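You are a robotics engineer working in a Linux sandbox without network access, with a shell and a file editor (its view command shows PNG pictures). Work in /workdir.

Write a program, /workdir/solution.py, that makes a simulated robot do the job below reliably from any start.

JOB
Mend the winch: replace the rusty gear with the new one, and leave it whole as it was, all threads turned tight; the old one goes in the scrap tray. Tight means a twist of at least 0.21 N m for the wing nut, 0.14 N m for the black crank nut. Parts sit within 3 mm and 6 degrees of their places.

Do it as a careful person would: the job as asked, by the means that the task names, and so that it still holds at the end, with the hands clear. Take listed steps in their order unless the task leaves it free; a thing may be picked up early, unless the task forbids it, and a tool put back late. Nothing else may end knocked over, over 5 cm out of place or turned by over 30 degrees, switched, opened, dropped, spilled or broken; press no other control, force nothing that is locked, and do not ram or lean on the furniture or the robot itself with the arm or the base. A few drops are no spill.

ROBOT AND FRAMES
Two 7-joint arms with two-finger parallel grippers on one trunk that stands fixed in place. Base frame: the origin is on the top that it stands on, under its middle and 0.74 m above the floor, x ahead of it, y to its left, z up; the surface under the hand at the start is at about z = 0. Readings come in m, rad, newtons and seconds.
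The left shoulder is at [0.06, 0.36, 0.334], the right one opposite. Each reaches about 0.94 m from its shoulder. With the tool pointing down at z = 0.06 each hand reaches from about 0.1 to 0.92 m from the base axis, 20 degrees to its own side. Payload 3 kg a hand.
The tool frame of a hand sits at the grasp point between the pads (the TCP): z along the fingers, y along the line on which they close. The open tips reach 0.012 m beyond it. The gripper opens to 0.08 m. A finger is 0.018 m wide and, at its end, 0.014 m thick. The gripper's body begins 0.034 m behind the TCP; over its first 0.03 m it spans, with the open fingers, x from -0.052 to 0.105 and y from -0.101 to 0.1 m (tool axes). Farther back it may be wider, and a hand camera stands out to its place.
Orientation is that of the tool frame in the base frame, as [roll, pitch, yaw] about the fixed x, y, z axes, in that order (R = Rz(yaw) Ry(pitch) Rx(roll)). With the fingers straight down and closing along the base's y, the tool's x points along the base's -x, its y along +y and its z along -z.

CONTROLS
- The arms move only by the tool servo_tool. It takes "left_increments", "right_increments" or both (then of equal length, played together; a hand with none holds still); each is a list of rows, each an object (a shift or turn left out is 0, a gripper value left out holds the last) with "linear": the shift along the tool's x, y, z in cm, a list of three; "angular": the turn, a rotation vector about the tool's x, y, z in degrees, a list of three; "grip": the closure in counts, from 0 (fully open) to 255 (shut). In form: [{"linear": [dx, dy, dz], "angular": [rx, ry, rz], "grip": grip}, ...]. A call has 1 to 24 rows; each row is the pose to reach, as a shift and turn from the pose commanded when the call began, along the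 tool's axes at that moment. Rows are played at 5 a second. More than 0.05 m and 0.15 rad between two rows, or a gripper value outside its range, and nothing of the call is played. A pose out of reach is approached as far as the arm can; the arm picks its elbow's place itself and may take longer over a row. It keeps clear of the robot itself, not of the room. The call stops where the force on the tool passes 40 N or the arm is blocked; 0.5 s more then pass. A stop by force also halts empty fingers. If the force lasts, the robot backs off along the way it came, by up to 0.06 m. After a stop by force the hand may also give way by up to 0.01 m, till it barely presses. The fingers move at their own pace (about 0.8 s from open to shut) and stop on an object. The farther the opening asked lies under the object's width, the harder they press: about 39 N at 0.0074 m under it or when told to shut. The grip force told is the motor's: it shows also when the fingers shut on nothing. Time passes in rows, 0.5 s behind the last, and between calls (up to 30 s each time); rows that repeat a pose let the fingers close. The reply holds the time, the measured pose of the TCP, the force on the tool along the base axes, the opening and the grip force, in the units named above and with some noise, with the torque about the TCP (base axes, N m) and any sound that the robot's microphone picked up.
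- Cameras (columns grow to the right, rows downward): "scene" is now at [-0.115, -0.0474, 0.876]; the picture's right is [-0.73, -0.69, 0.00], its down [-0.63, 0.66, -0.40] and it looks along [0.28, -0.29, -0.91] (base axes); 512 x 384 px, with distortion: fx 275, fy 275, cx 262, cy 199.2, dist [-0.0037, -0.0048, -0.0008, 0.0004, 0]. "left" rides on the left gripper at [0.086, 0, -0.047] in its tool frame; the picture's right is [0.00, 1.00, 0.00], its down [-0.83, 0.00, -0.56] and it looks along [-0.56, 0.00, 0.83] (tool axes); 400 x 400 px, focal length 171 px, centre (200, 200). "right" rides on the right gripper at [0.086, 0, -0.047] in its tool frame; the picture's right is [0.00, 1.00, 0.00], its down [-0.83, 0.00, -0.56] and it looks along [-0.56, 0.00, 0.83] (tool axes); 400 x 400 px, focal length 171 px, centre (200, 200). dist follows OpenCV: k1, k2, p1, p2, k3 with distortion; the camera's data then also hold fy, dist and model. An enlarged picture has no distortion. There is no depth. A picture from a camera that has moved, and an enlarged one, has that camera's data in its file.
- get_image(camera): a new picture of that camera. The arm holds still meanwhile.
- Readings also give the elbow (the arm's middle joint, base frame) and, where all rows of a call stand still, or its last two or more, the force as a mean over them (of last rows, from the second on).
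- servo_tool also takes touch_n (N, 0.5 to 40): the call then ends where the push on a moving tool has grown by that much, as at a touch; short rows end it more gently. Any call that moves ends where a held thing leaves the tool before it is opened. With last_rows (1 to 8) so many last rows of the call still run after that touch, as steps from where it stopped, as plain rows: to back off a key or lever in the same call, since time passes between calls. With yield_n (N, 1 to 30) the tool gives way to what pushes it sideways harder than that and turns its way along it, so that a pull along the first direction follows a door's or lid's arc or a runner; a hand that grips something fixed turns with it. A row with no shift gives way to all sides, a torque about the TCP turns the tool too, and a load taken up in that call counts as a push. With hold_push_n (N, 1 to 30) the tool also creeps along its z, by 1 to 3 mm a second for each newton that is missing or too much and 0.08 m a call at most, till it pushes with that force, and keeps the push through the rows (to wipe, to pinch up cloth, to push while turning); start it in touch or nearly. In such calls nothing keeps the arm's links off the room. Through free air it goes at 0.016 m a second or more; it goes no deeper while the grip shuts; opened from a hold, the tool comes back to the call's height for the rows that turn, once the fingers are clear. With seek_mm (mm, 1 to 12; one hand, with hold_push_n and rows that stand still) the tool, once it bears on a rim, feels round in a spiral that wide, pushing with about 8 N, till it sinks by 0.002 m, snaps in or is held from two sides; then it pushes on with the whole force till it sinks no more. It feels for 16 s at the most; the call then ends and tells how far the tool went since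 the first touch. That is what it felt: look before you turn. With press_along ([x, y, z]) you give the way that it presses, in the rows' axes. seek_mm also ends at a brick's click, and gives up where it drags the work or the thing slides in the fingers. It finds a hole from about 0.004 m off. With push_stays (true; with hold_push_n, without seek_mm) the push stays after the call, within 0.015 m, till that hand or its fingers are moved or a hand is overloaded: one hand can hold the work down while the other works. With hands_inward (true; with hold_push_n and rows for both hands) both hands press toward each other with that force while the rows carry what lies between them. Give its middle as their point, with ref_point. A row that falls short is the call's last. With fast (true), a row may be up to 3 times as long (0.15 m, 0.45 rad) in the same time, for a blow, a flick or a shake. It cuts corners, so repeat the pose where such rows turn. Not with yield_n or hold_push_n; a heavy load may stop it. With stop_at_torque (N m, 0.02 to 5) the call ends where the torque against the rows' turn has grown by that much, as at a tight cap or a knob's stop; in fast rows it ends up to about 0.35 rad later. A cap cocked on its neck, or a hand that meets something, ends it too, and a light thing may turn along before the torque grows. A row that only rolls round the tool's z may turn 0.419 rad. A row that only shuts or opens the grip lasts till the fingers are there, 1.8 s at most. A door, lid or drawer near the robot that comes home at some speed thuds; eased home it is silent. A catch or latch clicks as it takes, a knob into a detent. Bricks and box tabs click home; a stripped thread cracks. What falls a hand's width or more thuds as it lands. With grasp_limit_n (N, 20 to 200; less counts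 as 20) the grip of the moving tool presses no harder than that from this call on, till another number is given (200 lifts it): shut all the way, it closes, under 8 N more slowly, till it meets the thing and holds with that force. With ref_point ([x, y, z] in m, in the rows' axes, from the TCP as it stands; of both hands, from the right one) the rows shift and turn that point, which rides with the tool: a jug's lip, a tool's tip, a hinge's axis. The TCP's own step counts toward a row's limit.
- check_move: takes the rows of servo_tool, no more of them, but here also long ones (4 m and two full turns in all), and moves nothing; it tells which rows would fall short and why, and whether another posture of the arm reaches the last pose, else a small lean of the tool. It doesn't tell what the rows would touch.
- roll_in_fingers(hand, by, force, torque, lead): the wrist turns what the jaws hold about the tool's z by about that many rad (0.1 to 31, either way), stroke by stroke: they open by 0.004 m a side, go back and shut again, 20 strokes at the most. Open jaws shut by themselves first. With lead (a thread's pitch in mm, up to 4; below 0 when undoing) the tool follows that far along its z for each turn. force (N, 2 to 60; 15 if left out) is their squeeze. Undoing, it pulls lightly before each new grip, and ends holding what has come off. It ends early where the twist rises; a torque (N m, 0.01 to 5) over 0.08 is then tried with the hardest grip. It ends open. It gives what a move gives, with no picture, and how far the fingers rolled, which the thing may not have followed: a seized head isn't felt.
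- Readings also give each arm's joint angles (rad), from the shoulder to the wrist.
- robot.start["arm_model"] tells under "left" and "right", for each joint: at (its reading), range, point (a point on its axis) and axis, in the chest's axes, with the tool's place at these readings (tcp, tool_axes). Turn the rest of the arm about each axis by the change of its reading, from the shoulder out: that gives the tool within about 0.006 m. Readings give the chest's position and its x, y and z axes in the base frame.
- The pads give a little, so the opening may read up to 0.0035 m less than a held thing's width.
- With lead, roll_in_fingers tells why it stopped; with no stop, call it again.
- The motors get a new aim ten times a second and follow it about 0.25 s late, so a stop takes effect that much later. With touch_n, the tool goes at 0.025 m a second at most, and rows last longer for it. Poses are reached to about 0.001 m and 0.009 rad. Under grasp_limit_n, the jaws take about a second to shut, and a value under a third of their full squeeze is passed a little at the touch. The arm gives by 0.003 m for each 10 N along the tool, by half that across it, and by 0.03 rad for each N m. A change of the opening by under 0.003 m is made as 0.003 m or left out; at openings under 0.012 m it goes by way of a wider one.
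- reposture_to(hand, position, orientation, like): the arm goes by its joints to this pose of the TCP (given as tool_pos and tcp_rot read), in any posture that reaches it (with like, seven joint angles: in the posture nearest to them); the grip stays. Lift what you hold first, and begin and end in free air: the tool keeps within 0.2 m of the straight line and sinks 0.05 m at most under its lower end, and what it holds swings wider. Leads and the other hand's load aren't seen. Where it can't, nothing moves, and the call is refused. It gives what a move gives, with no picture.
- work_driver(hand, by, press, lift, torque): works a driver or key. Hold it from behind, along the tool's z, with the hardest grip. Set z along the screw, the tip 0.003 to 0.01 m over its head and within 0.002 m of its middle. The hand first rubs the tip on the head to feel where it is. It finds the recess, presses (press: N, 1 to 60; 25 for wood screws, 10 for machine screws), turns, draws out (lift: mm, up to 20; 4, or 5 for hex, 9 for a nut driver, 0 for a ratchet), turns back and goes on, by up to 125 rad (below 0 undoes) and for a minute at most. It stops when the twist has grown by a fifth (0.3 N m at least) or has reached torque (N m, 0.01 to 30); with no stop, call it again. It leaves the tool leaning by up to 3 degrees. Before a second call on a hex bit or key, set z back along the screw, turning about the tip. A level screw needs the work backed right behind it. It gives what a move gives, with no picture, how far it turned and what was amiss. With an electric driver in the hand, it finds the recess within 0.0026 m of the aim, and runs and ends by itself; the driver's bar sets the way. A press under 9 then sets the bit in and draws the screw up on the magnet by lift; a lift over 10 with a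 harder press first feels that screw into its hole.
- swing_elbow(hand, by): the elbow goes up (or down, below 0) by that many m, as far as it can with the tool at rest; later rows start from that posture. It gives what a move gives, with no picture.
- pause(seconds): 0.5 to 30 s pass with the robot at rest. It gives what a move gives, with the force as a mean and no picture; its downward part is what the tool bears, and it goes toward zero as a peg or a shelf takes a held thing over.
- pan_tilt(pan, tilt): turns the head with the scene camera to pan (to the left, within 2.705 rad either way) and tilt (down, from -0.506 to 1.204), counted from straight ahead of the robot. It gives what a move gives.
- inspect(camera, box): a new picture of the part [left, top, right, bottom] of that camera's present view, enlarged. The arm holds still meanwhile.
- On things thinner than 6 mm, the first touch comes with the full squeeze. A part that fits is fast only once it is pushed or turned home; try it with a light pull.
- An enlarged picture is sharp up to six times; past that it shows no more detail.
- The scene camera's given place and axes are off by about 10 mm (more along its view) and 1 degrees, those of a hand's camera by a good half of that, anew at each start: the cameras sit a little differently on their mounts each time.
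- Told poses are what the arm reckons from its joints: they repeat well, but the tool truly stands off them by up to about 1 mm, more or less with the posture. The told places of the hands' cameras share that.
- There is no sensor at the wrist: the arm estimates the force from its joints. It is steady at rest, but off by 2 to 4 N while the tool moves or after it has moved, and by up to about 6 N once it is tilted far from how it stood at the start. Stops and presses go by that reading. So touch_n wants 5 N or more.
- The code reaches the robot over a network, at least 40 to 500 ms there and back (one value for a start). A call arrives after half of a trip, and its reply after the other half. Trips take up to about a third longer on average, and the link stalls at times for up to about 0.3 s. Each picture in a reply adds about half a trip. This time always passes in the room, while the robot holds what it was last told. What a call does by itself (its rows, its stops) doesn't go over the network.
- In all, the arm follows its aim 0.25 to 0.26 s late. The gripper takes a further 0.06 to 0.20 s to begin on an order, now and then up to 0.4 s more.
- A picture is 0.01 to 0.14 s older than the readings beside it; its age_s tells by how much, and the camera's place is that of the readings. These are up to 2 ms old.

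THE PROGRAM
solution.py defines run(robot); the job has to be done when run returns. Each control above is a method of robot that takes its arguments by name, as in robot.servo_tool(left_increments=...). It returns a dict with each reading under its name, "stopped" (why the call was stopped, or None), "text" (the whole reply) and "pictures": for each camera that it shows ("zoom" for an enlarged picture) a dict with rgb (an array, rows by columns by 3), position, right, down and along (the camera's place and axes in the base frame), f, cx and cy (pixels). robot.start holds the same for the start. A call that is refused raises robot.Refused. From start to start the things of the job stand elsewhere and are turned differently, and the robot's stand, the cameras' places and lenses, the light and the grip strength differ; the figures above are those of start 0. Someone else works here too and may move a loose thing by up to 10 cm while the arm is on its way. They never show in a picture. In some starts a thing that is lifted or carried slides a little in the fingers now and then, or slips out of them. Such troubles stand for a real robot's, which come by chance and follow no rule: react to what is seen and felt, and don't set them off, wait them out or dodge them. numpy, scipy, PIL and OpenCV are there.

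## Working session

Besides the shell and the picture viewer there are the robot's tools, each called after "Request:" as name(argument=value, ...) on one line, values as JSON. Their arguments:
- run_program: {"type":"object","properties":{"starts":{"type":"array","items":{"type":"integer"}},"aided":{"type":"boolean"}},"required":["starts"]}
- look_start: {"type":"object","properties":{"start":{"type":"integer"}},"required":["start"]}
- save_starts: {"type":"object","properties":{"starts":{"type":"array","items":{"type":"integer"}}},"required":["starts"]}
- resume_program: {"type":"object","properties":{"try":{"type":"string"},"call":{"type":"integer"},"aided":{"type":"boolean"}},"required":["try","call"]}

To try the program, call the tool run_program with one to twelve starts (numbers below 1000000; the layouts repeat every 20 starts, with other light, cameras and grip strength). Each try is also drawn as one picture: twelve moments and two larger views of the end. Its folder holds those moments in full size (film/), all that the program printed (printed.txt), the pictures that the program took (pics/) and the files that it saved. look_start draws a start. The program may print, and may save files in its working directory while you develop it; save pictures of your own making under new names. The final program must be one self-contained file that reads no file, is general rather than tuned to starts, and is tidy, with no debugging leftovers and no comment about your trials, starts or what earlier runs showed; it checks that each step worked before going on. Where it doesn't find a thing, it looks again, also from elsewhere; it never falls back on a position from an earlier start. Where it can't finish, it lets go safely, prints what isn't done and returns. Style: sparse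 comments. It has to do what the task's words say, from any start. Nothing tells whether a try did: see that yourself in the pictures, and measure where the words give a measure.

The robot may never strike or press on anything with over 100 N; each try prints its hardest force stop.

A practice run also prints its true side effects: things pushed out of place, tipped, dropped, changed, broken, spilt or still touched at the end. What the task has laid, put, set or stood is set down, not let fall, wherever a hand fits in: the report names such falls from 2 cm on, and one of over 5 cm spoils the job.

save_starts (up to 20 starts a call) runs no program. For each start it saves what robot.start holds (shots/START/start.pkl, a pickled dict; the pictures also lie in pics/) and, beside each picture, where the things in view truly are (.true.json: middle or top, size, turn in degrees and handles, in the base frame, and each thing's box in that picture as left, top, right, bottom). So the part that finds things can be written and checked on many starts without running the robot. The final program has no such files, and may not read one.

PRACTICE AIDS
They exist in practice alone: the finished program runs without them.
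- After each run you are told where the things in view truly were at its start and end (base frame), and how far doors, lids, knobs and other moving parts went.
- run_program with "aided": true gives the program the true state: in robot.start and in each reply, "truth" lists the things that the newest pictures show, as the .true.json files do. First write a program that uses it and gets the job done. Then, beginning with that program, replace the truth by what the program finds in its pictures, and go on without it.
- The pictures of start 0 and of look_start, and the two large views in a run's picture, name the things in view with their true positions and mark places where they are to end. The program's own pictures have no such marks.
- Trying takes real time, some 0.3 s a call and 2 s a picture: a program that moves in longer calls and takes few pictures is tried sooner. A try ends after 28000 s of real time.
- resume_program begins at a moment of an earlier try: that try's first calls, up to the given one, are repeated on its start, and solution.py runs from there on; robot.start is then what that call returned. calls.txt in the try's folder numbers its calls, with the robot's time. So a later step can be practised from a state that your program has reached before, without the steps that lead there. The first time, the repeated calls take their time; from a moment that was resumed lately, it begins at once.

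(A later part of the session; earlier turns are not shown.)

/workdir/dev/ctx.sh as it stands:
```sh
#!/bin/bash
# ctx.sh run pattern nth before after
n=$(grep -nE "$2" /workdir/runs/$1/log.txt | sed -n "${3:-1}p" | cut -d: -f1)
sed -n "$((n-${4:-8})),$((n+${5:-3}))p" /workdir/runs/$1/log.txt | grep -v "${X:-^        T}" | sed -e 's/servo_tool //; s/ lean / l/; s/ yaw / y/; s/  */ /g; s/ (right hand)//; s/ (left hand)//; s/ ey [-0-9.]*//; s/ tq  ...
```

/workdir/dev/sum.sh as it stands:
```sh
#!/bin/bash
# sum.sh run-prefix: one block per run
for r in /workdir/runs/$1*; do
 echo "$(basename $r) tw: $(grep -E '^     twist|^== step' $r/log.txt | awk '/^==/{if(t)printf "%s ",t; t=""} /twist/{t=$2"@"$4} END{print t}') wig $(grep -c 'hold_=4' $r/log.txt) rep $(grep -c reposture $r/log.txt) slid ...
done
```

Request:
run_program(starts=[280,281,282,283,284,285,286,287,288,289,290,291])

```text
start 280: the program ran to its end; ended at 1516 s after 748 calls; force stops 0; side effects: none; picture: runs/074_start280/film.png
truly, at the start (base frame, m): winch frame middle [0.201, -0.168, 0.055], turned -136.0 degrees; new gear middle [0.354, -0.372, 0.044], turned -142.0 degrees; winch cover plate middle [0.201, -0.168, 0.06], turned -136.0 degrees; winch crank middle [0.204, -0.214, 0.106], turned -136.0 degrees; wing nut middle [0.255, -0.115, 0.067], turned -136.0 degrees; wing nut middle [0.146, -0.221, 0.067], turned -136.0 degrees; black crank nut middle [0.18, -0.188, 0.108], turned -136.0 degrees; winch scrap top [0.384, -0.506, 0.004], turned -118.0 degrees; leaflet middle [0.597, -0.23, 0.133], turned -87.0 degrees; oil can middle [0.63, 0.18, 0.093], turned -75.0 degrees; scrap tray middle [0.384, -0.506, 0.018], turned -118.0 degrees; wire brush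 middle [0.62, -0.72, 0.02], turned -98.0 degrees
truly, at the end (base frame, m): winch frame middle [0.204, -0.165, 0.055], turned -136.0 degrees; new gear middle [0.183, -0.185, 0.056], turned -139.0 degrees; winch cover plate middle [0.205, -0.166, 0.06], turned -136.0 degrees; winch crank middle [0.206, -0.212, 0.106], turned -140.0 degrees; wing nut middle [0.259, -0.113, 0.067], turned -52.0 degrees; wing nut middle [0.15, -0.218, 0.067], turned -73.0 degrees; black crank nut middle [0.184, -0.185, 0.108], turned 42.0 degrees; rusty gear middle [0.384, -0.506, 0.048], turned -178.0 degrees; winch scrap top [0.384, -0.506, 0.004], turned -118.0 degrees; scrap tray middle [0.384, -0.506, 0.018], turned -118.0 degrees; oil can middle [0.63, 0.18, 0.093], turned -75.0 degrees
Trying again: the wing nut is not where it was
The winch is mended.
steps 17

start 281: the program ran to its end; ended at 1307 s after 760 calls; force stops 0; side effects: none; picture: runs/074_start281/film.png
truly, at the start (base frame, m): winch frame middle [0.261, -0.226, 0.055], turned -57.0 degrees; new gear middle [0.308, -0.413, 0.044], turned 23.0 degrees; winch cover plate middle [0.261, -0.226, 0.06], turned -57.0 degrees; winch crank middle [0.307, -0.23, 0.106], turned -57.0 degrees; wing nut middle [0.22, -0.162, 0.067], turned -57.0 degrees; wing nut middle [0.303, -0.289, 0.067], turned -57.0 degrees; black crank nut middle [0.277, -0.25, 0.108], turned -57.0 degrees; rusty gear middle [0.277, -0.25, 0.056], turned -57.0 degrees; winch scrap top [0.237, -0.622, 0.004], turned -93.0 degrees; oil can middle [0.58, 0.13, 0.093], turned -75.0 degrees; leaflet middle [0.491, -0.352, 0.133], turned -85.0 degrees; scrap tray middle [0.237, -0.622, 0.018], turned -93.0 degrees
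truly, at the end (base frame, m): winch frame middle [0.262, -0.222, 0.055], turned -58.0 degrees; new gear middle [0.277, -0.247, 0.056], turned 120.0 degrees; winch cover plate middle [0.262, -0.222, 0.06], turned -58.0 degrees; winch crank middle [0.307, -0.23, 0.106], turned -61.0 degrees; wing nut middle [0.221, -0.158, 0.067], turned -64.0 degrees; wing nut middle [0.302, -0.286, 0.067], turned -63.0 degrees; black crank nut middle [0.277, -0.247, 0.108], turned -51.0 degrees; rusty gear middle [0.234, -0.622, 0.048], turned 147.0 degrees; winch scrap top [0.237, -0.623, 0.004], turned -93.0 degrees; scrap tray middle [0.237, -0.623, 0.018], turned -93.0 degrees; leaflet middle [0.491, -0.352, 0.133], turned -85.0 degrees; wire brush middle [0.57, -0.77, 0.02], turned -98.0 degrees
The winch is mended.
steps 17

start 282: the program ran to its end; ended at 1336 s after 783 calls; force stops 1, the hardest at 40 N; side effects: none; picture: runs/074_start282/film.png
truly, at the start (base frame, m): winch frame middle [0.313, -0.315, 0.055], turned -79.0 degrees; new gear middle [0.402, -0.164, 0.044], turned 113.0 degrees; winch cover plate middle [0.313, -0.315, 0.06], turned -79.0 degrees; winch crank middle [0.353, -0.337, 0.106], turned -79.0 degrees; wing nut middle [0.298, -0.24, 0.067], turned -79.0 degrees; wing nut middle [0.327, -0.39, 0.067], turned -79.0 degrees; black crank nut middle [0.318, -0.344, 0.108], turned -79.0 degrees; rusty gear middle [0.318, -0.343, 0.056], turned -79.0 degrees; winch scrap top [0.232, -0.55, 0.004], turned -71.0 degrees; leaflet middle [0.594, -0.271, 0.133], turned -92.0 degrees; oil can middle [0.63, 0.18, 0.093], turned -75.0 degrees; scrap tray middle [0.232, -0.55, 0.018], turned -71.0 degrees; wire brush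 middle [0.62, -0.72, 0.02], turned -98.0 degrees
truly, at the end (base frame, m): winch frame middle [0.316, -0.307, 0.055], turned -79.0 degrees; new gear middle [0.322, -0.336, 0.056], turned 99.0 degrees; winch cover plate middle [0.316, -0.308, 0.06], turned -79.0 degrees; winch crank middle [0.357, -0.33, 0.106], turned -82.0 degrees; wing nut middle [0.302, -0.233, 0.067], turned -67.0 degrees; wing nut middle [0.331, -0.382, 0.067], turned -84.0 degrees; black crank nut middle [0.322, -0.336, 0.108], turned -67.0 degrees; rusty gear middle [0.253, -0.566, 0.048], turned -161.0 degrees; winch scrap top [0.232, -0.55, 0.004], turned -71.0 degrees; scrap tray middle [0.232, -0.55, 0.018], turned -71.0 degrees; oil can middle [0.63, 0.18, 0.093], turned -75.0 degrees
The winch is mended.
steps 17

start 283: the program ran to its end; ended at 1207 s after 704 calls; force stops 0; side effects: none; picture: runs/074_start283/film.png
truly, at the start (base frame, m): winch frame middle [0.294, 0.166, 0.055], turned -24.0 degrees; new gear middle [0.313, 0.014, 0.044], turned 132.0 degrees; winch cover plate middle [0.294, 0.166, 0.06], turned -24.0 degrees; winch crank middle [0.335, 0.187, 0.106], turned -24.0 degrees; wing nut middle [0.224, 0.196, 0.067], turned -24.0 degrees; wing nut middle [0.364, 0.136, 0.067], turned -24.0 degrees; black crank nut middle [0.321, 0.154, 0.108], turned -24.0 degrees; rusty gear middle [0.321, 0.155, 0.056], turned -24.0 degrees; winch scrap top [0.23, -0.154, 0.004], turned -162.0 degrees; leaflet middle [0.599, 0.17, 0.133], turned -84.0 degrees; oil can middle [0.63, 0.58, 0.093], turned -75.0 degrees
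truly, at the end (base frame, m): winch frame middle [0.303, 0.167, 0.055], turned -27.0 degrees; new gear middle [0.329, 0.154, 0.056], turned 149.0 degrees; winch cover plate middle [0.304, 0.168, 0.06], turned -27.0 degrees; winch crank middle [0.347, 0.184, 0.106], turned -32.0 degrees; wing nut middle [0.236, 0.202, 0.067], turned -4.0 degrees; wing nut middle [0.371, 0.133, 0.067], turned -36.0 degrees; black crank nut middle [0.329, 0.154, 0.108], turned 141.0 degrees; rusty gear middle [0.247, -0.133, 0.048], turned -42.0 degrees; winch scrap top [0.23, -0.154, 0.004], turned -162.0 degrees; wire brush middle [0.62, -0.32, 0.02], turned -98.0 degrees; oil can middle [0.63, 0.58, 0.093], turned -75.0 degrees; scrap tray middle [0.23, -0.154, 0.018], turned -162.0 degrees
The winch is mended.
steps 17

start 284: the program ran to its end; ended at 1462 s after 781 calls; force stops 0; side effects: none; picture: runs/074_start284/film.png
truly, at the start (base frame, m): winch frame middle [0.263, 0.213, 0.055], turned -107.0 degrees; new gear middle [0.321, 0.057, 0.044], turned 31.0 degrees; winch cover plate middle [0.263, 0.213, 0.06], turned -107.0 degrees; winch crank middle [0.288, 0.175, 0.106], turned -107.0 degrees; wing nut middle [0.286, 0.286, 0.067], turned -107.0 degrees; wing nut middle [0.24, 0.141, 0.067], turned -107.0 degrees; black crank nut middle [0.254, 0.185, 0.108], turned -107.0 degrees; rusty gear middle [0.254, 0.185, 0.056], turned -107.0 degrees; winch scrap top [0.263, -0.165, 0.004], turned -174.0 degrees; leaflet middle [0.473, 0.249, 0.133], turned -94.0 degrees
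truly, at the end (base frame, m): winch frame middle [0.251, 0.215, 0.055], turned -101.0 degrees; new gear middle [0.245, 0.187, 0.056], turned 77.0 degrees; winch cover plate middle [0.251, 0.215, 0.06], turned -102.0 degrees; winch crank middle [0.279, 0.178, 0.106], turned -104.0 degrees; wing nut middle [0.266, 0.289, 0.067], turned -17.0 degrees; wing nut middle [0.236, 0.14, 0.067], turned -36.0 degrees; black crank nut middle [0.245, 0.186, 0.108], turned -100.0 degrees; rusty gear middle [0.284, -0.147, 0.048], turned -114.0 degrees; winch scrap top [0.263, -0.165, 0.004], turned -174.0 degrees; wire brush middle [0.62, -0.32, 0.02], turned -98.0 degrees; scrap tray middle [0.263, -0.165, 0.018], turned -174.0 degrees; oil can middle [0.63, 0.58, 0.093], turned -75.0 degrees
Trying again: the wing nut is stuck
The winch is mended.
steps 17

start 285: the program ran to its end; ended at 1290 s after 688 calls; force stops 0; side effects: none; picture: runs/074_start285/film.png
truly, at the start (base frame, m): winch frame middle [0.337, 0.196, 0.055], turned -95.0 degrees; new gear middle [0.358, 0.058, 0.044], turned 88.0 degrees; winch cover plate middle [0.337, 0.196, 0.06], turned -95.0 degrees; winch crank middle [0.37, 0.164, 0.106], turned -95.0 degrees; wing nut middle [0.343, 0.272, 0.067], turned -95.0 degrees; wing nut middle [0.331, 0.12, 0.067], turned -95.0 degrees; black crank nut middle [0.334, 0.167, 0.108], turned -95.0 degrees; rusty gear middle [0.335, 0.167, 0.056], turned -95.0 degrees; winch scrap top [0.291, -0.176, 0.004], turned -85.0 degrees; leaflet middle [0.557, 0.156, 0.133], turned -86.0 degrees; oil can middle [0.63, 0.58, 0.093], turned -75.0 degrees
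truly, at the end (base frame, m): winch frame middle [0.336, 0.195, 0.055], turned -94.0 degrees; new gear middle [0.333, 0.167, 0.056], turned 86.0 degrees; winch cover plate middle [0.335, 0.196, 0.06], turned -94.0 degrees; winch crank middle [0.368, 0.164, 0.106], turned -94.0 degrees; wing nut middle [0.341, 0.271, 0.067], turned -5.0 degrees; wing nut middle [0.33, 0.12, 0.067], turned -31.0 degrees; black crank nut middle [0.334, 0.167, 0.108], turned 81.0 degrees; rusty gear middle [0.304, -0.151, 0.048], turned -115.0 degrees; winch scrap top [0.291, -0.176, 0.004], turned -85.0 degrees; wire brush middle [0.62, -0.32, 0.02], turned -98.0 degrees; scrap tray middle [0.291, -0.176, 0.018], turned -85.0 degrees; oil can middle [0.63, 0.58, 0.093], turned -75.0 degrees
The winch is mended.
steps 17

start 286: the program ran to its end; ended at 1336 s after 717 calls; force stops 0; side effects: none; picture: runs/074_start286/film.png
truly, at the start (base frame, m): winch frame middle [0.212, -0.198, 0.055], turned -115.0 degrees; new gear middle [0.437, -0.259, 0.044], turned -150.0 degrees; winch cover plate middle [0.212, -0.198, 0.06], turned -115.0 degrees; winch crank middle [0.232, -0.239, 0.106], turned -115.0 degrees; wing nut middle [0.244, -0.128, 0.067], turned -115.0 degrees; wing nut middle [0.18, -0.267, 0.067], turned -115.0 degrees; black crank nut middle [0.2, -0.224, 0.108], turned -115.0 degrees; winch scrap top [0.329, -0.464, 0.004], turned -132.0 degrees; leaflet middle [0.617, -0.241, 0.133], turned -89.0 degrees; oil can middle [0.63, 0.18, 0.093], turned -75.0 degrees; scrap tray middle [0.329, -0.464, 0.018], turned -132.0 degrees; wire brush middle [0.62, -0.72, 0.02], turned -98.0 degrees
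truly, at the end (base frame, m): winch frame middle [0.217, -0.195, 0.055], turned -114.0 degrees; new gear middle [0.205, -0.221, 0.056], turned -115.0 degrees; winch cover plate middle [0.217, -0.195, 0.06], turned -114.0 degrees; winch crank middle [0.238, -0.235, 0.106], turned -115.0 degrees; wing nut middle [0.248, -0.125, 0.067], turned -45.0 degrees; black crank nut middle [0.206, -0.221, 0.108], turned -108.0 degrees; rusty gear middle [0.355, -0.457, 0.048], turned 168.0 degrees; winch scrap top [0.329, -0.464, 0.004], turned -132.0 degrees; scrap tray middle [0.329, -0.464, 0.018], turned -132.0 degrees; oil can middle [0.63, 0.18, 0.093], turned -75.0 degrees
The winch is mended.
steps 17

start 287: the program ran to its end; ended at 1343 s after 759 calls; force stops 0; side effects: none; picture: runs/074_start287/film.png
truly, at the start (base frame, m): winch frame middle [0.324, 0.105, 0.055], turned -76.0 degrees; new gear middle [0.181, -0.246, 0.044], turned -129.0 degrees; winch cover plate middle [0.324, 0.105, 0.06], turned -76.0 degrees; winch crank middle [0.365, 0.085, 0.106], turned -76.0 degrees; wing nut middle [0.306, 0.179, 0.067], turned -76.0 degrees; wing nut middle [0.342, 0.031, 0.067], turned -76.0 degrees; black crank nut middle [0.331, 0.077, 0.108], turned -76.0 degrees; rusty gear middle [0.331, 0.077, 0.056], turned -76.0 degrees; winch scrap top [0.317, -0.123, 0.004], turned 164.0 degrees; leaflet middle [0.556, -0.04, 0.133], turned -83.0 degrees; oil can middle [0.63, 0.38, 0.093], turned -75.0 degrees; scrap tray middle [0.317, -0.123, 0.018], turned 164.0 degrees
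truly, at the end (base frame, m): winch frame middle [0.323, 0.104, 0.055], turned -76.0 degrees; new gear middle [0.33, 0.076, 0.056], turned -136.0 degrees; winch cover plate middle [0.323, 0.104, 0.06], turned -76.0 degrees; winch crank middle [0.364, 0.084, 0.106], turned -77.0 degrees; wing nut middle [0.305, 0.178, 0.067], turned -21.0 degrees; wing nut middle [0.341, 0.03, 0.067], turned -32.0 degrees; black crank nut middle [0.33, 0.076, 0.108], turned -75.0 degrees; rusty gear middle [0.318, -0.122, 0.048], turned -76.0 degrees; winch scrap top [0.317, -0.123, 0.004], turned 164.0 degrees; oil can middle [0.63, 0.38, 0.093], turned -75.0 degrees; wire brush middle [0.62, -0.52, 0.02], turned -98.0 degrees
Trying again: the crank is not where it was
The winch is mended.
steps 17

start 288: the program ran to its end; ended at 1286 s after 722 calls; force stops 0; side effects: none; picture: runs/074_start288/film.png
truly, at the start (base frame, m): winch frame middle [0.316, -0.208, 0.055], turned -95.0 degrees; new gear middle [0.185, -0.333, 0.044], turned 71.0 degrees; winch cover plate middle [0.316, -0.207, 0.06], turned -95.0 degrees; winch crank middle [0.349, -0.239, 0.106], turned -95.0 degrees; wing nut middle [0.322, -0.132, 0.067], turned -95.0 degrees; wing nut middle [0.309, -0.283, 0.067], turned -95.0 degrees; black crank nut middle [0.313, -0.236, 0.108], turned -95.0 degrees; rusty gear middle [0.314, -0.236, 0.056], turned -95.0 degrees; winch scrap top [0.367, -0.605, 0.004], turned -118.0 degrees; scrap tray middle [0.367, -0.605, 0.018], turned -118.0 degrees; leaflet middle [0.528, -0.206, 0.133], turned -90.0 degrees; oil can middle [0.58, 0.18, 0.093], turned -75.0 degrees; wire brush middle [0.57, -0.72, 0.02], turned -98.0 degrees
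truly, at the end (base frame, m): winch frame middle [0.316, -0.207, 0.055], turned -95.0 degrees; new gear middle [0.313, -0.236, 0.056], turned 83.0 degrees; winch cover plate middle [0.316, -0.207, 0.06], turned -95.0 degrees; winch crank middle [0.348, -0.24, 0.106], turned -98.0 degrees; wing nut middle [0.309, -0.283, 0.067], turned -70.0 degrees; black crank nut middle [0.313, -0.236, 0.108], turned -84.0 degrees; rusty gear middle [0.368, -0.605, 0.048], turned 152.0 degrees; winch scrap top [0.367, -0.605, 0.004], turned -118.0 degrees; scrap tray middle [0.367, -0.605, 0.018], turned -118.0 degrees; oil can middle [0.58, 0.18, 0.093], turned -75.0 degrees; wire brush middle [0.57, -0.72, 0.02], turned -98.0 degrees
The winch is mended.
steps 17

start 289: the program ran to its end; ended at 1230 s after 737 calls; force stops 0; side effects: none; picture: runs/074_start289/film.png
truly, at the start (base frame, m): winch frame middle [0.29, 0.096, 0.055], turned -83.0 degrees; new gear middle [0.148, 0.059, 0.044], turned -73.0 degrees; winch cover plate middle [0.29, 0.096, 0.06], turned -83.0 degrees; winch crank middle [0.329, 0.072, 0.106], turned -83.0 degrees; black crank nut middle [0.294, 0.067, 0.108], turned -83.0 degrees; winch scrap top [0.182, -0.165, 0.004], turned -3.0 degrees; leaflet middle [0.52, -0.038, 0.133], turned -86.0 degrees; oil can middle [0.58, 0.43, 0.093], turned -75.0 degrees
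truly, at the end (base frame, m): winch frame middle [0.289, 0.095, 0.055], turned -83.0 degrees; new gear middle [0.292, 0.067, 0.056], turned -80.0 degrees; winch cover plate middle [0.288, 0.095, 0.06], turned -83.0 degrees; winch crank middle [0.327, 0.072, 0.106], turned -82.0 degrees; wing nut middle [0.28, 0.171, 0.067], turned -19.0 degrees; wing nut middle [0.298, 0.02, 0.067], turned -22.0 degrees; black crank nut middle [0.292, 0.067, 0.108], turned -69.0 degrees; rusty gear middle [0.206, -0.151, 0.048], turned -124.0 degrees; winch scrap top [0.182, -0.165, 0.004], turned -3.0 degrees; wire brush middle [0.57, -0.47, 0.02], turned -98.0 degrees
The winch is mended.
steps 17

start 290: the program ran to its end; ended at 1189 s after 690 calls; force stops 0; side effects: none; picture: runs/074_start290/film.png
truly, at the start (base frame, m): winch frame middle [0.34, 0.05, 0.055], turned -21.0 degrees; new gear middle [0.476, -0.262, 0.044], turned -30.0 degrees; winch cover plate middle [0.34, 0.05, 0.06], turned -21.0 degrees; winch crank middle [0.38, 0.073, 0.106], turned -21.0 degrees; wing nut middle [0.411, 0.023, 0.067], turned -21.0 degrees; black crank nut middle [0.367, 0.04, 0.108], turned -21.0 degrees; rusty gear middle [0.367, 0.04, 0.056], turned -21.0 degrees; winch scrap top [0.151, -0.19, 0.004], turned 154.0 degrees; oil can middle [0.63, 0.38, 0.093], turned -75.0 degrees; leaflet middle [0.601, 0.009, 0.133], turned -83.0 degrees; wire brush middle [0.62, -0.52, 0.02], turned -98.0 degrees
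truly, at the end (base frame, m): winch frame middle [0.339, 0.049, 0.055], turned -21.0 degrees; new gear middle [0.366, 0.038, 0.056], turned 37.0 degrees; winch cover plate middle [0.34, 0.048, 0.06], turned -21.0 degrees; winch crank middle [0.381, 0.071, 0.106], turned -25.0 degrees; wing nut middle [0.268, 0.076, 0.067], turned -31.0 degrees; black crank nut middle [0.366, 0.039, 0.108], turned -17.0 degrees; rusty gear middle [0.157, -0.178, 0.048], turned -26.0 degrees; winch scrap top [0.151, -0.19, 0.004], turned 154.0 degrees; oil can middle [0.63, 0.38, 0.093], turned -75.0 degrees; wire brush middle [0.62, -0.52, 0.02], turned -98.0 degrees
The winch is mended.
steps 17

start 291: the program ran to its end; ended at 1676 s after 799 calls; force stops 0; side effects: none; picture: runs/074_start291/film.png
truly, at the start (base frame, m): winch frame middle [0.236, 0.117, 0.055], turned -56.0 degrees; new gear middle [0.408, -0.019, 0.044], turned -113.0 degrees; winch cover plate middle [0.236, 0.117, 0.06], turned -56.0 degrees; winch crank middle [0.281, 0.113, 0.106], turned -56.0 degrees; wing nut middle [0.194, 0.181, 0.067], turned -56.0 degrees; wing nut middle [0.278, 0.054, 0.067], turned -56.0 degrees; black crank nut middle [0.252, 0.093, 0.108], turned -56.0 degrees; rusty gear middle [0.252, 0.093, 0.056], turned -56.0 degrees; winch scrap top [0.233, -0.161, 0.004], turned -38.0 degrees; leaflet middle [0.592, -0.148, 0.133], turned -86.0 degrees; oil can middle [0.63, 0.38, 0.093], turned -75.0 degrees
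truly, at the end (base frame, m): winch frame middle [0.239, 0.114, 0.055], turned -56.0 degrees; new gear middle [0.255, 0.09, 0.056], turned -117.0 degrees; winch cover plate middle [0.239, 0.113, 0.06], turned -56.0 degrees; winch crank middle [0.285, 0.108, 0.106], turned -58.0 degrees; wing nut middle [0.196, 0.177, 0.067], turned -46.0 degrees; wing nut middle [0.282, 0.051, 0.067], turned -26.0 degrees; black crank nut middle [0.255, 0.09, 0.108], turned -57.0 degrees; rusty gear middle [0.242, -0.149, 0.048], turned -68.0 degrees; winch scrap top [0.233, -0.161, 0.004], turned -38.0 degrees; oil can middle [0.63, 0.38, 0.093], turned -75.0 degrees; wire brush middle [0.62, -0.52, 0.02], turned -98.0 degrees
Trying again: the black nut is not where it was
The winch is mended.
steps 17
```

```bash
cd /workdir && ls runs | tail -14 && dev/sum.sh 074; python3 /tmp/tw.py 074 | cut -c1-200 | head -50; ls runs/074_start280; cat /tmp/tw.py
```

```text
072_start271
073_start273
074_start280
074_start281
074_start282
074_start283
074_start284
074_start285
074_start286
074_start287
074_start288
074_start289
074_start290
074_start291
074_start280 tw: 0.73@-40 0.69@-45 0.56@-12  wig 0 rep 0 slid 0/0 short 10 minq  0.00  0.03  0.54   
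074_start281 tw: 0.68@-38 0.75@-42 0.57@-15  wig 2 rep 0 slid 0/0 short 26 minq  0.44  0.53  0.56   
074_start282 tw: 0.97@-51 0.50@-46 0.62@-18  wig 1 rep 0 slid 0/0 short 0 minq  0.46  0.58  0.60   limit at 40 N 
074_start283 tw: 0.55@-41 0.63@-53 0.58@-4  wig 2 rep 0 slid 0/0 short 0 minq  0.54  0.58  0.60   
074_start284 tw: 0.86@-40 0.44@-58 0.56@-15  wig 0 rep 0 slid 0/0 short 0 minq  0.47  0.56  0.59   
074_start285 tw: 0.44@-33 0.47@-55 0.60@-13  wig 1 rep 0 slid 0/0 short 0 minq  0.52  0.54  0.56   
074_start286 tw: 0.44@-41 0.46@-31 0.47@-18  wig 1 rep 0 slid 0/0 short 8 minq  0.53  0.56  0.62   
074_start287 tw: 0.82@-44 0.52@-49 0.49@-19  wig 0 rep 0 slid 0/0 short 12 minq  0.12  0.32  0.48   
074_start288 tw: 0.54@-51 0.75@-45 0.59@-1  wig 1 rep 0 slid 0/0 short 33 minq  0.54  0.55  0.62   
074_start289 tw: 0.78@-42 0.50@-42 0.58@-15  wig 2 rep 0 slid 0/0 short 10 minq  0.45  0.50  0.56   
074_start290 tw: 0.43@-56 0.66@-33 0.52@-11  wig 1 rep 0 slid 0/0 short 8 minq  0.52  0.61  0.61   
074_start291 tw: 0.58@-81 0.49@-47 0.58@-7  wig 0 rep 0 slid 1/0 short 0 minq  0.02  0.04  0.38   
280 82.3>81.8 9 7 0 -1 26 0 1 -1 0 73 | 82.6>82.0 -1 6 0 0 28 7 26 0 -2 1 0 69 | 115.9>115.8 10 5 30 9 34 56
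281 82.1>82.6 8 8 0 -1 28 28 35 -1 0 1 68 | 82.3>82.4 3 7 -1 1 26 26 0 -1 0 0 75 | 116.2>115.5 12 14 36 33 16 37 56
282 82.2>81.4 2 7 10 17 0 28 31 -3 2 -1 0 1 38 97 | 82.5>82.3 1 6 16 -2 0 0 2 0 -1 4 50 | 115.3>115.9 20 20 22 23 21 28 28 37 8 41 62
283 82.0>81.7 4 2 0 20 -1 -1 -1 2 35 39 41 55 | 83.7>83.6 5 4 -1 0 -2 5 3 23 0 1 2 63 | 116.1>115.7 17 20 27 13 24 57
284 82.3>82.3 6 -1 5 12 23 -1 0 -10 -5 86 | 82.8>82.2 2 0 3 -1 1 -5 -2 0 0 3 44 | 115.6>116.2 13 12 24 22 20 42 56
285 82.4>82.1 6 -1 -1 19 0 1 0 6 44 | 82.4>81.6 3 0 0 18 17 27 1 1 -1 2 32 -2 1 0 41 47 | 115.8>115.9 18 14 12 27 28 32 22 30 60
286 82.5>82.1 3 0 -1 0 0 1 1 38 44 | 82.9>82.6 2 3 -1 -2 0 4 46 | 115.9>115.9 19 19 17 19 21 25 21 14 26 37 47
287 82.3>82.0 2 7 10 21 0 30 2 28 2 2 3 0 82 | 82.4>82.0 6 10 1 -1 24 -1 0 2 3 7 41 52 | 116.2>116.2 9 15 28 30 22 13 8 17 34 49
288 81.8>82.0 6 -3 1 -1 0 4 38 41 -2 0 1 38 54 | 82.5>82.3 0 0 0 -1 0 -2 -2 0 75 | 115.6>116.3 20 24 25 18 59
289 82.2>82.6 1 7 12 16 19 0 24 33 40 0 1 1 36 78 | 82.3>82.0 8 7 -1 1 22 23 2 -1 -1 6 50 | 115.7>116.3 18 18 22 27 1 16 15 17 35 57
290 81.6>81.9 2 2 -1 0 2 9 33 24 5 2 -1 1 43 | 82.7>82.3 9 0 0 -1 22 0 0 0 66 | 115.7>115.9 3 17 19 35 18 40 52
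291 83.9>82.0 2 1 0 2 2 0 1 0 0 28 30 38 31 37 0 1 1 41 57 | 82.4>81.7 7 0 3 -1 25 4 31 -1 -1 1 7 42 49 | 115.7>116.3 16 19 15 18 12 34 57
calls.txt
film
film.png
job01.bin
job02.bin
job03.bin
job04.bin
job05.bin
job06.bin
job07.bin
job08.bin
job09.bin
job10.bin
job11.bin
job12.bin
job13.bin
job14.bin
job15.bin
job16.bin
job17.bin
log.txt
pics
printed.txt
solution.py
import re,sys,glob
for f in sorted(sum((glob.glob('/workdir/runs/%s*/log.txt'%p) for p in sys.argv[1:]),[])):
    out=[];cur=None
    for l in open(f):
        if l.startswith('== step'):
            cur=[] ; 
            if 'screw_on' in l: out.append(cur)
        m=re.search(r' t\d+ \[(\S+) (\S+) (\S+)\]',l)
        if m: z=float(m[3])
        m=re.match(r'\s+twist (\S+) at (\S+)',l)
        if m: cur.append((float(m[1]),z))
    print(f.split('/')[3][-3:],' | '.join('%.1f>%.1f '%(c[0][1],c[-1][1])+' '.join('%d'%(100*t) for t,_ in c) for c in out if c))
```

View /workdir/runs/074_start284/film.png

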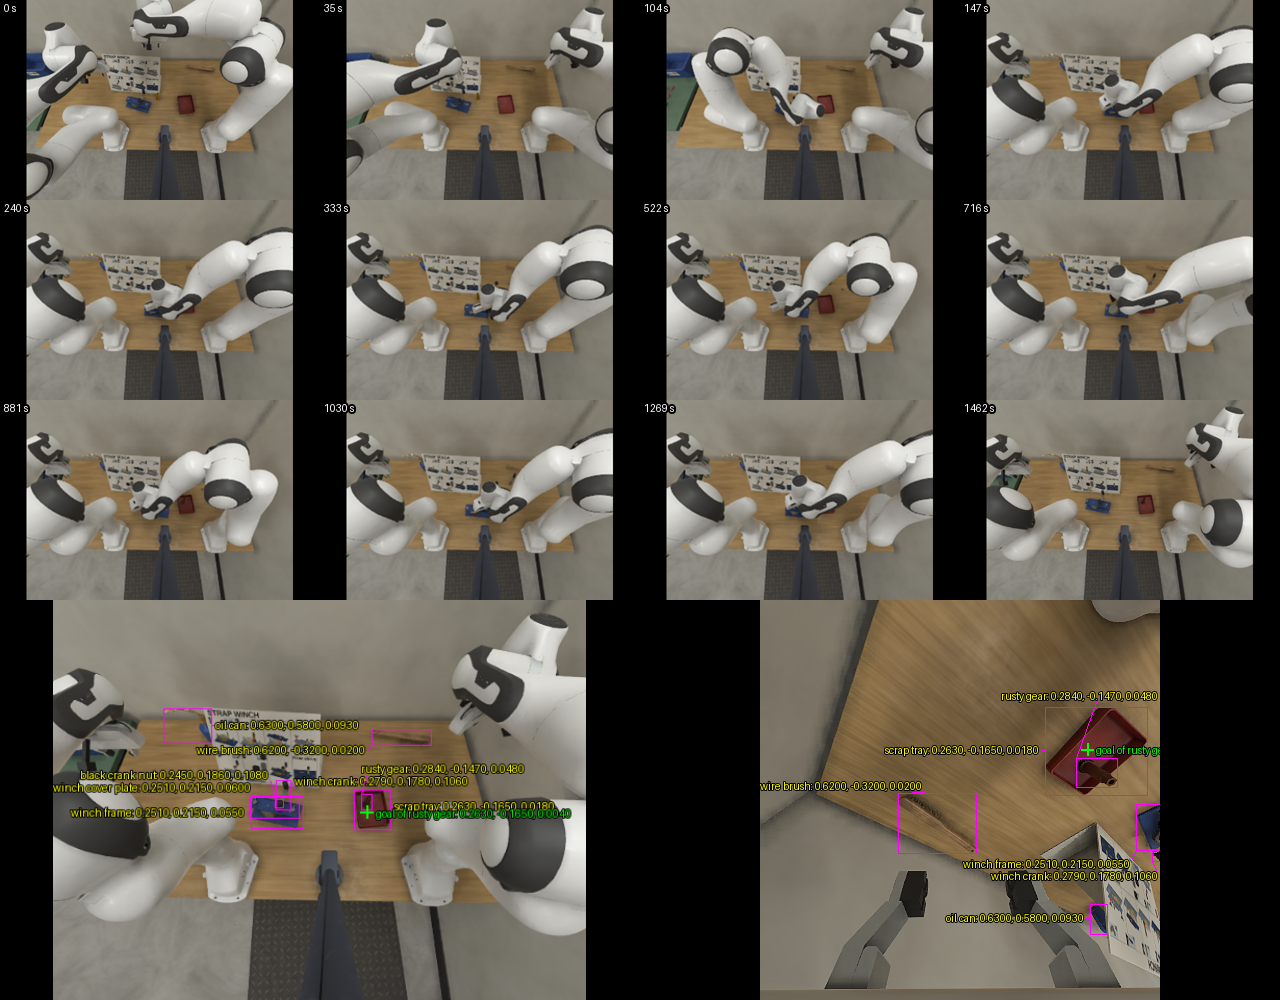

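```bash
cd /workdir && for r in 070_start264 070_start276 070_start277; do echo $r; grep -E '^== step|T (new gear|winch crank|winch frame)' runs/$r/log.txt | awk '/^== step/{s=$3} s>=10' | sed 's/  */ /g; s/\[[^]]*\]//; s/ z[0-9.-]*//; s/ t0.0//; s/ after call.*//; s/ T //; s/winch //' | uniq | tr '\n' ';' | cut -c1-1500; echo; done
```

```text
070_start264
== step 10 put_on new gear;new gear  y85.0 t0;new gear  y84.0 t0;new gear  y88.0 t0;new gear  y81.0 t0;new gear  y83.0 t0;== step 11 put_on cover plate;frame  y-97.0 t0;new gear  y82.0 t0;== step 12 screw_on wing nut;frame  y-97.0 t0;== step 13 screw_on wing nut;frame  y-97.0 t0;== step 14 put_on crank;crank  y-120.0 t0;crank  y-97.0 t0;new gear  y83.0 t0;crank  y-97.0 t0;new gear  y83.0 t1;crank  y-97.0 t4;== step 15 screw_on black nut;== step 16 put_back;frame  y-97.0 t0;new gear  y81.0 t0;crank  y-100.0 t2;frame  y-103.0 t0;new gear  y75.0 t0;crank  y-106.0 t2;== step 17 make_way;

070_start276
== step 10 put_on new gear;new gear  y3.0 t0;== step 11 put_on cover plate;== step 12 screw_on wing nut;frame  y-117.0 t0;== step 13 screw_on wing nut;== step 14 put_on crank;crank  y-117.0 t0;new gear  y3.0 t0;crank  y-117.0 t0;new gear  y3.0 t1;crank  y-117.0 t3;== step 15 screw_on black nut;== step 16 put_back;== step 17 make_way;new gear  y1.0 t0;crank  y-120.0 t2;

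070_start277
== step 10 put_on new gear;new gear  y169.0 t0;== step 11 put_on cover plate;== step 12 screw_on wing nut;frame  y-72.0 t0;== step 13 screw_on wing nut;new gear  y169.0 t0;frame  y-73.0 t0;new gear  y168.0 t0;== step 14 put_on crank;crank  y-71.0 t0;new gear  y168.0 t0;crank  y-72.0 t0;new gear  y168.0 t1;crank  y-72.0 t4;== step 15 screw_on black nut;frame  y-73.0 t0;new gear  y168.0 t1;== step 16 put_back;new gear  y166.0 t0;crank  y-76.0 t2;frame  y-73.0 t0;new gear  y166.0 t0;crank  y-76.0 t2;== step 17 make_way;
```

```bash
cd /workdir && cat src/50_things.py
```

```text
# How freely a pose may be fitted: three shifts (m) and three turns (rad).
ON_BENCH = 0.005, 0.005, 0.0003, 0.003, 0.003, 0.2
FALLEN = 0.005, 0.005, 0.001, 0.15, 0.15, 0.2
PROPPED = 0.005, 0.005, 0.005, 0.3, 0.3, 0.3
ON_PIN = 0.0005, 0.0005, 0.002, 0.035, 0.035, 0.3
IN_HAND = 0.001, 0.0005, 0.001, 0.005, 0.02, 0.01
SLID = 0.002, 0.0005, 0.004, 0.01, 0.1, 0.02
THREAD = 12 * PI  # the length of the winch's threads
GAP = 0.014  # by how much the fingers open wider than what they take


class Thing:
    """Something that the job needs: its pieces by colour, the most telling first, and the turn after which it looks the same."""
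    SEEN = 0.47  # the least support in a picture, if it is where it is thought to be

    def __init__(self, name, pieces, period):
        self.name, self.pieces, self.period = name, pieces, period
        self.shape = functools.reduce(Shape.add, pieces.values(), Shape(roughness=max(piece.roughness for piece in pieces.values())))
        self.colour, self.mark = next(iter(pieces.items()))
        self.pose, self.lost, self.stray, self.falls = None, False, False, ()
        self.faint = 0.0  # by how much less will do, where it has proved hard to make out

    def coloured(self, view, T):
        """The share of it that has the right colour in a picture, if it is at that pose."""
        covers = {colour: view.cover(piece, T) for colour, piece in self.pieces.items()}
        return min(view.colours[colour][cover].sum() / max(cover.sum(), 1) for colour, cover in covers.items())

    def belied(self, view, T):
        """Tells whether a picture rules out a pose that its outline fits."""
        return False

    def corners(self):
        return apply(self.pose, self.shape.corners())

    def place(self, T):
        """Notes a pose that a picture gave, kept from sinking into the bench."""
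        self.pose, self.lost = moved(T, -apply(T, self.shape.corners())[:, 2].min().clip(None, 0) * Z), False

    def outline(self):
        return np.concatenate([self.shape.corners(), self.shape.edges[::5, 0]])

    def extent(self):
        return norm(np.ptp(self.shape.corners(), axis=0)) / 2

    def turns(self, span, step=0.003):
        """Turns about z to try within that span, each moving the thing's rim by step."""
        step /= np.linalg.norm(self.shape.corners()[:, :2], axis=1).max()
        return grid(min(span, self.period / 2), step, ([1],))[:, 0]

    def resting(self, R):
        """The pose in which the thing lies on the origin with that orientation, and where its mark is then."""
        corners = self.shape.corners() @ R.T
        T = pose(-np.r_[centre(corners)[:2], corners[:, 2].min()], R)
        return T, centre(apply(T, self.mark.corners()))


class Part(Thing):
    """A thing that the fingers take at grip, with the hand at one of the yaws; falls are the turns that lay it over."""

    def __init__(self, name, pieces, period, seat, grip, yaws, falls=(), waist=0.0, lever=0.01, sag=0.0, deeper=0.0, spares=()):
        super().__init__(name, pieces, period)
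        self.seat, self.grip, self.yaws = pose(seat), np.array(grip), np.radians(yaws)
        self.falls, self.waist = falls, waist  # fallen over, it is held at its waist
        self.lever = lever  # how far from its axis it has to fit
        self.sag = pose(R=turn(-sag * X))  # how it hangs on its seat
        self.deeper = deeper  # how much lower a leaning hand has to take it
        self.spares = spares  # where else it may be taken, only to be moved
        self.in_hand = None

    def fallen(self):
        return self.pose is not None and lean(self.pose) > 0.4

    def toppling(self):
        """The level axis about which the part has fallen over."""
        axis = np.cross(Z, self.pose[:3, 2])
        return unit(axis if norm(axis) > 0.3 else self.pose[:3, 0] * [1, 1, 0])

    def level_at(self, point):
        """A level frame in which the fingers take a point of the part."""
        if not self.fallen():
            return pose(point)
        p, axis = apply(self.pose, point), self.toppling()
        p[2] = max(p[2], self.corners()[:, 2].min() + 0.013)
        return inverse(self.pose) @ level(p, math.atan2(-axis[0], axis[1]))

    def holds(self, freedom=0):
        """Poses of the tool on the part that serve to fit it or stand it up; with freedom 1 or 2, ever odder ones, only to move it."""
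        points, ways = [self.grip - bool(freedom) * self.deeper * Z], [(yaw, 0) for yaw in self.yaws]
        if self.fallen():
            points, ways = [self.waist * Z], [(0, 0.78), (PI, -0.5)]
        if freedom == 1:
            ways = itertools.product(self.yaws if len(self.yaws) > 2 and not self.fallen() else np.arange(4) * PI / 2, (0, 0.33, -0.33, 0.6, -0.55))
        if freedom == 2:
            points, ways = points + list(np.array(self.spares)), itertools.product(np.arange(24) * PI / 12, np.arange(-0.9, 1.1, 0.15))
        holds = [self.level_at(point) @ leaning(yaw, tilt, freedom > 0) for point, (yaw, tilt) in itertools.product(points, ways)]
        return [hold @ pose(self.fallen() * np.mean(self.sides(hold)) * Y) for hold in holds
                if apply(inverse(hold), self.shape.corners())[:, 2].min() > -0.03 and 0 < self.span(hold) < 0.06]

    def stances(self, freedom=0):
        """How it may be set down: upright, or, if it has fallen over, as nearly so as the hand gets it."""
        if not self.fallen():
            return [np.eye(4)]
        angles = [0] if freedom else np.minimum(lean(self.pose) - np.array([0, 0.25, 0.5]), [1.6, 1.35, 1.1])
        return [self.resting(turn(-angle * self.toppling()) @ self.pose[:3, :3])[0] for angle in angles]

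    def sides(self, hold):
        """Where along their way the pads meet the part."""
        ticks = np.arange(-0.05, 0.05, 0.0004)
        points = apply(hold, grid(0.009, 0.003, (X, Z))[:, None] + 0.003 * Z + ticks[:, None] * Y)
        inside = sum((points @ planes[:, :3].T + planes[:, 3] < 0).all(2).any(0) for planes, _ in self.shape.solids)
        return ticks[inside > 0][[0, -1]] if inside.any() else np.zeros(2)

    def span(self, hold):
        return np.ptp(self.sides(hold))


class Nut(Part):
    """A threaded part. Open fingers drive wings after some play, and rise by hop to turn back over them."""

    def __init__(self, *part, pitch, tight, play=0.0, hop=0.0, **more):
        super().__init__(*part, **more)
        self.pitch, self.tight, self.play, self.hop = pitch, tight, play, hop
        self.width = self.span(hand(self.grip, 0))
        self.opening = self.width + 0.011
        self.driving = self.opening if play else 0.0
        self.undone = 0.0  # rad from its tight place

    def holds(self, freedom=0):
        """A nut isn't taken end-on: a pad would wedge between its wings."""
        return [hold for hold in super().holds(freedom) if abs(hold[2, 1]) < 0.7]

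    def height(self, turned=0.0):
        return np.clip(self.undone + turned, 0, THREAD) * self.pitch / (2 * PI)


class CapNut(Nut):
    def belied(self, view, T):
        """It looks alike from both ends, but for the dark hole in its foot."""
        facing = unit(apply(inverse(T), view.camera()[:3, 3]) - 0.008 * Z)[2]
        end = 0.016 * (facing > 0) * Z
        hole, face = (np.median(sample(view.image, view.project(apply(T, end + radius * circle(12))))) for radius in (0.0015, 0.008))
        return abs(facing) > 0.4 and (hole < 0.6 * face) == (facing > 0)


def gear(name, colour):
    return Part(name, {colour: gear_shape()}, PI / 3, (SPINDLE, 0, 0.012), (0, 0, 0.085), range(30, 360, 60), [1.6 * X], 0.062,
                spares=[(0, 0, 0.078)])


def wing_nut(x):
    falls = [turn_vector(turn(fall) @ turn(roll * Z)) for fall in (1.57 * X, 0.83 * Y) for roll in (-0.35, 0, 0.35)] + [2.1 * X, PI * X]
    return Nut('wing nut', {'steel': wing_shape()}, PI, (x, 0, 0.058), (0, 0, 0.024), (0, 180), falls, 0.012,
               pitch=0.001, tight=0.21, play=0.5, hop=0.01, deeper=0.0095)


def black_nut():
    return CapNut('black nut', {'black': knob_shape()}, 0, (SPINDLE, 0, 0.1), (0, 0, 0.0155), range(0, 360, 30),
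                  [1.57 * X, PI * X], 0.01, pitch=0.00125, tight=0.14)


def crank():
    return Part('crank', {'black': handle_shape(), 'steel': crank_shape()}, 2 * PI, (SPINDLE, 0, 0.0835), (0, 0, 0.0185), (0, 180),
                np.outer([-1.57, -1.0, -0.5, 0.5, 1.0, 1.57], Y), 0.02, sag=0.052, spares=[(0, 0.045, 0.008), (0, 0.075, 0.034)])


def cover_plate():
    return Part('cover plate', {'blue': plate_shape()}, 2 * PI, (0, 0, 0.054), (-0.03, 0, 0.0155), (0, 180),
                [0.25 * Y, -0.25 * Y, 0.5 * X, -0.5 * X], lever=STUD, spares=[(0.03, 0, 0.0155)])


class Winch(Part):
    """The frame with the parts that are on it. It is held by the cover plate, or else by the drum, leaning away from the spindle."""
    SEEN = 0.41
    AXLE = -0.09 * X  # led by its other end, it turns about this point

    def __init__(self, parts):
        super().__init__('winch', {'blue': frame_shape()}, 2 * PI, (0, 0, 0), (0, 0, 0), ())
        self.frame, self.fitted = self.shape, {}
        for part in parts:
            self.take(part, part.seat)

    def take(self, part, seat):
        self.fitted[part], part.pose, part.lost = seat, None, False
        self.rebuild()

    def give_up(self, part):
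        part.pose = self.pose @ self.fitted.pop(part)
        self.rebuild()

    def rebuild(self):
        self.shape = Shape().add(self.frame)
        for part, seat in self.fitted.items():
            self.shape.add(part.shape, seat @ part.sag)

    def covers(self, point):
        return (abs(apply(inverse(self.pose), point)[:2]) < [0.095, 0.05]).all()

    def holds(self, freedom=0):
        ways = (-0.04, 0.068, -0.2, 0), (-0.04, 0.068, -0.35, PI), (0.083, 0.059, 0.5, PI), (0.083, 0.059, 0.6, 0)
        if not any(part.name == 'cover plate' for part in self.fitted):
            ways = (DRUM, 0.052, -0.5, 0), (DRUM, 0.052, -0.4, PI)
        return [pose([x, 0, z], turn(tilt * Y)) @ hand(0 * Z, yaw) for x, z, tilt, yaw in ways]

    def bends(self, places, hold):
        """The turns before and after the straight way to each place. Held at its end, it only runs lengthwise."""
        steps = inverse(self.pose) @ places
        shifts = steps[:, :3, :3] @ self.AXLE + steps[:, :3, 3] - self.AXLE
        first = wrap(np.arctan2(shifts[:, 1], shifts[:, 0]), PI) * (np.linalg.norm(shifts, axis=1) > 0.01) * (hold[0, 3] > 0)
        return first, np.arctan2(steps[:, 1, 0], steps[:, 0, 0]) - first

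    def effort(self, places, hold):
        return abs(np.array(self.bends(places, hold))).sum(0) * (0.1 if hold[0, 3] > 0 else 1)

    def sweep(self, place, hold):
        (first,), (second,) = self.bends(place[None], hold)
        a, b = apply(self.pose, self.AXLE), apply(place, self.AXLE)
        ticks = np.linspace(0, 3, 25)
        shares, angles = np.interp(ticks, range(4), [0, 0, 1, 1]), np.interp(ticks, range(4), [0, first, first, first + second])
        return np.array([level(a + share * (b - a), heading(self.pose) + angle) @ pose(-self.AXLE) for share, angle in zip(shares, angles)])
```

```bash
cd /workdir && X=NOTHING dev/ctx.sh 074_start284 'is stuck' 1 14 10; echo ------; X=NOTHING dev/ctx.sh 074_start282 'limit at 40' 1 8 6; echo; for r in runs/074*; do awk '/^== step/{s=$3} /hold_=4/{printf "%s ",s}' $r/log.txt; echo -n "| "; done
```

```text
 match n298 [202.3 -12.7 89.9] y-157.0 l0.8 q 0.63 (0.1s)
 hold [-0.2 0.0 24.4] y-0.0 l0.0 slid False change [0. 0. 0.] [0. 0. 0.] world [202.7 -12.5 90.0] yaw -156.9 lean 0.1
 #512 right=4 touch=6 t980 [202.1 -12.2 102.7] y-156.9 l0.1 f[-1. -0. -0.] w 2.5 q3 -0.34 q2 0.02
 #513 right=3 touch=6 t981 [202.9 -12.5 91.9] y-156.9 l0.1 f[-1. -2. 0.] w 2.5 q3 -0.33 q2 0.06
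 #514 right=3 touch=5 t982 [203.1 -11.8 88.6] y-157.3 l0.2 f[-1. -2. -1.] w 2.5 q3 -0.32 q2 0.08 STOP row 2: touch; line
 #515 right=17 t986 [201.3 -12.4 87.7] y22.8 l0.1 f[-5. -4. -2.] w 2.5 q3 -0.59 q2 0.09
 #516 right=2 t987 [201.5 -12.1 88.7] y23.0 l0.2 f[ -2. -1. -13.] w 2.5 q3 -0.59 q2 0.09
 #517 right=2 t988 [201.7 -11.1 90.9] y23.0 l0.3 f[ -1. 1. -15.] w 2.5 q3 -0.60 q2 0.08
 > start_over wing nut 
 > lift right wing nut
 #518 right=4 touch=12 t990 [202.4 -10.9 107.8] y23.0 l0.2 f[ -1. 3. -15.] w 2.4 q3 -0.64 q2 0.01
 #519 right=5 touch=6 t991 [202.0 -14.1 102.2] y23.1 l0.7 f[-2. -7. -9.] w 2.3 q3 -0.63 q2 0.02 STOP row 3: touch; line
 #520 right=1 t993 [201.9 -13.6 102.2] y23.1 l0.6 f[-1. -0. -0.] w 16.3 q3 -0.63 q2 0.02
 #521 right=1 t994 [202.0 -11.3 135.2] y22.6 l0.1 f[-1. -1. -0.] w 16.3 q3 -0.63 q2 -0.11
!! Trying again: the wing nut is stuck
 > recover
 > find wing nut
 #522 right=1 t994 [201.9 -11.7 138.8] y22.6 l0.1 f[-2. -1. -0.] w 16.3 q3 -0.63 q2 -0.13
 #523 right=13 t998 [199.9 -14.8 200.9] y113.1 l0.3 f[-1. -1. -0.] w 16.3 q3 -0.75 q2 -0.40
 #524 swing_elbow hand=right by=0.2 t999 [200.0 -15.0 200.4] y112.9 l0.3 f[-1. -1. -0.] w 16.3 q3 -0.61 q2 -0.36
 > on_seat right wing nut
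 #526 inspect camer=right box=[104, 116, 268, 280]
 match n2164 [209.5 56.9 0.0] y-95.0 l0.0 q 0.78 (0.6s)
 > trace_fitted wing nut
 match n298 [202.9 -18.8 59.0] y13.9 l0.2 q 0.40 (0.1s)
------
 #669 right=1 t1137 [356.7 -318.9 148.7] y142.9 l0.1 f[ 1. 1. -2.] w 28.5 q3 -0.38 q2 -0.39
 > trace_held right
 #671 inspect camer=right box=[136, 206, 264, 334]
 nominal q 0.95 [356.6 -318.8 132.9] y142.9 l0.3
 match n132 [356.6 -318.8 132.9] y142.9 l0.3 q 0.95 (0.2s)
 hold [-0.1 -0.0 15.8] y0.0 l0.2 slid False change [ 0. -0. 0.] [0. 0. 0.] world [356.6 -318.8 132.9] yaw 142.9 lean 0.1
 #672 right=4 touch=6 t1140 [356.9 -319.2 137.3] y142.9 l0.1 f[ 0. -0. -1.] w 28.5 q3 -0.39 q2 -0.34
 #673 right=3 touch=6 t1141 [356.9 -318.8 127.5] y142.9 l0.1 f[-0. -0. -1.] w 28.5 q3 -0.45 q2 -0.30
 #674 right=4 touch=5 t1142 [355.9 -320.0 123.3] y142.9 l0.1 f[-2. -2. -0.] w 28.5 q3 -0.47 q2 -0.28 STOP row 3:  limit at 40 N 
 #675 right=17 t1146 [355.8 -320.0 123.0] y-37.1 l0.2 f[-2. -5. 3.] w 28.5 q3 -0.43 q2 -0.27
 #676 right=2 t1148 [355.8 -319.9 123.1] y-37.1 l0.2 f[ 3. -3. -10.] w 28.5 q3 -0.43 q2 -0.27
 #677 right=1 t1148 [355.8 -319.9 123.0] y-37.1 l0.3 f[-2. -5. 3.] w 28.5 q3 -0.43 q2 -0.27
 #678 right=15 t1152 [355.7 -319.6 121.8] y142.9 l0.2 f[-2. -4. 1.] w 28.5 q3 -1.10 q2 -0.42
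 #679 right=10 stop_=0.45 t1155 [356.3 -320.0 121.4] y-37.5 l0.1 f[-1. -5. -2.] w 28.5 q3 -0.47 q2 -0.27
 #680 right=15 t1160 [355.9 -319.7 121.5] y142.7 l0.2 f[-2. -4. 1.] w 28.5 q3 -1.10 q2 -0.42

| 10 14 | 14 | 10 14 | | 11 | 14 | | 14 | 14 14 | 14 | | 
```

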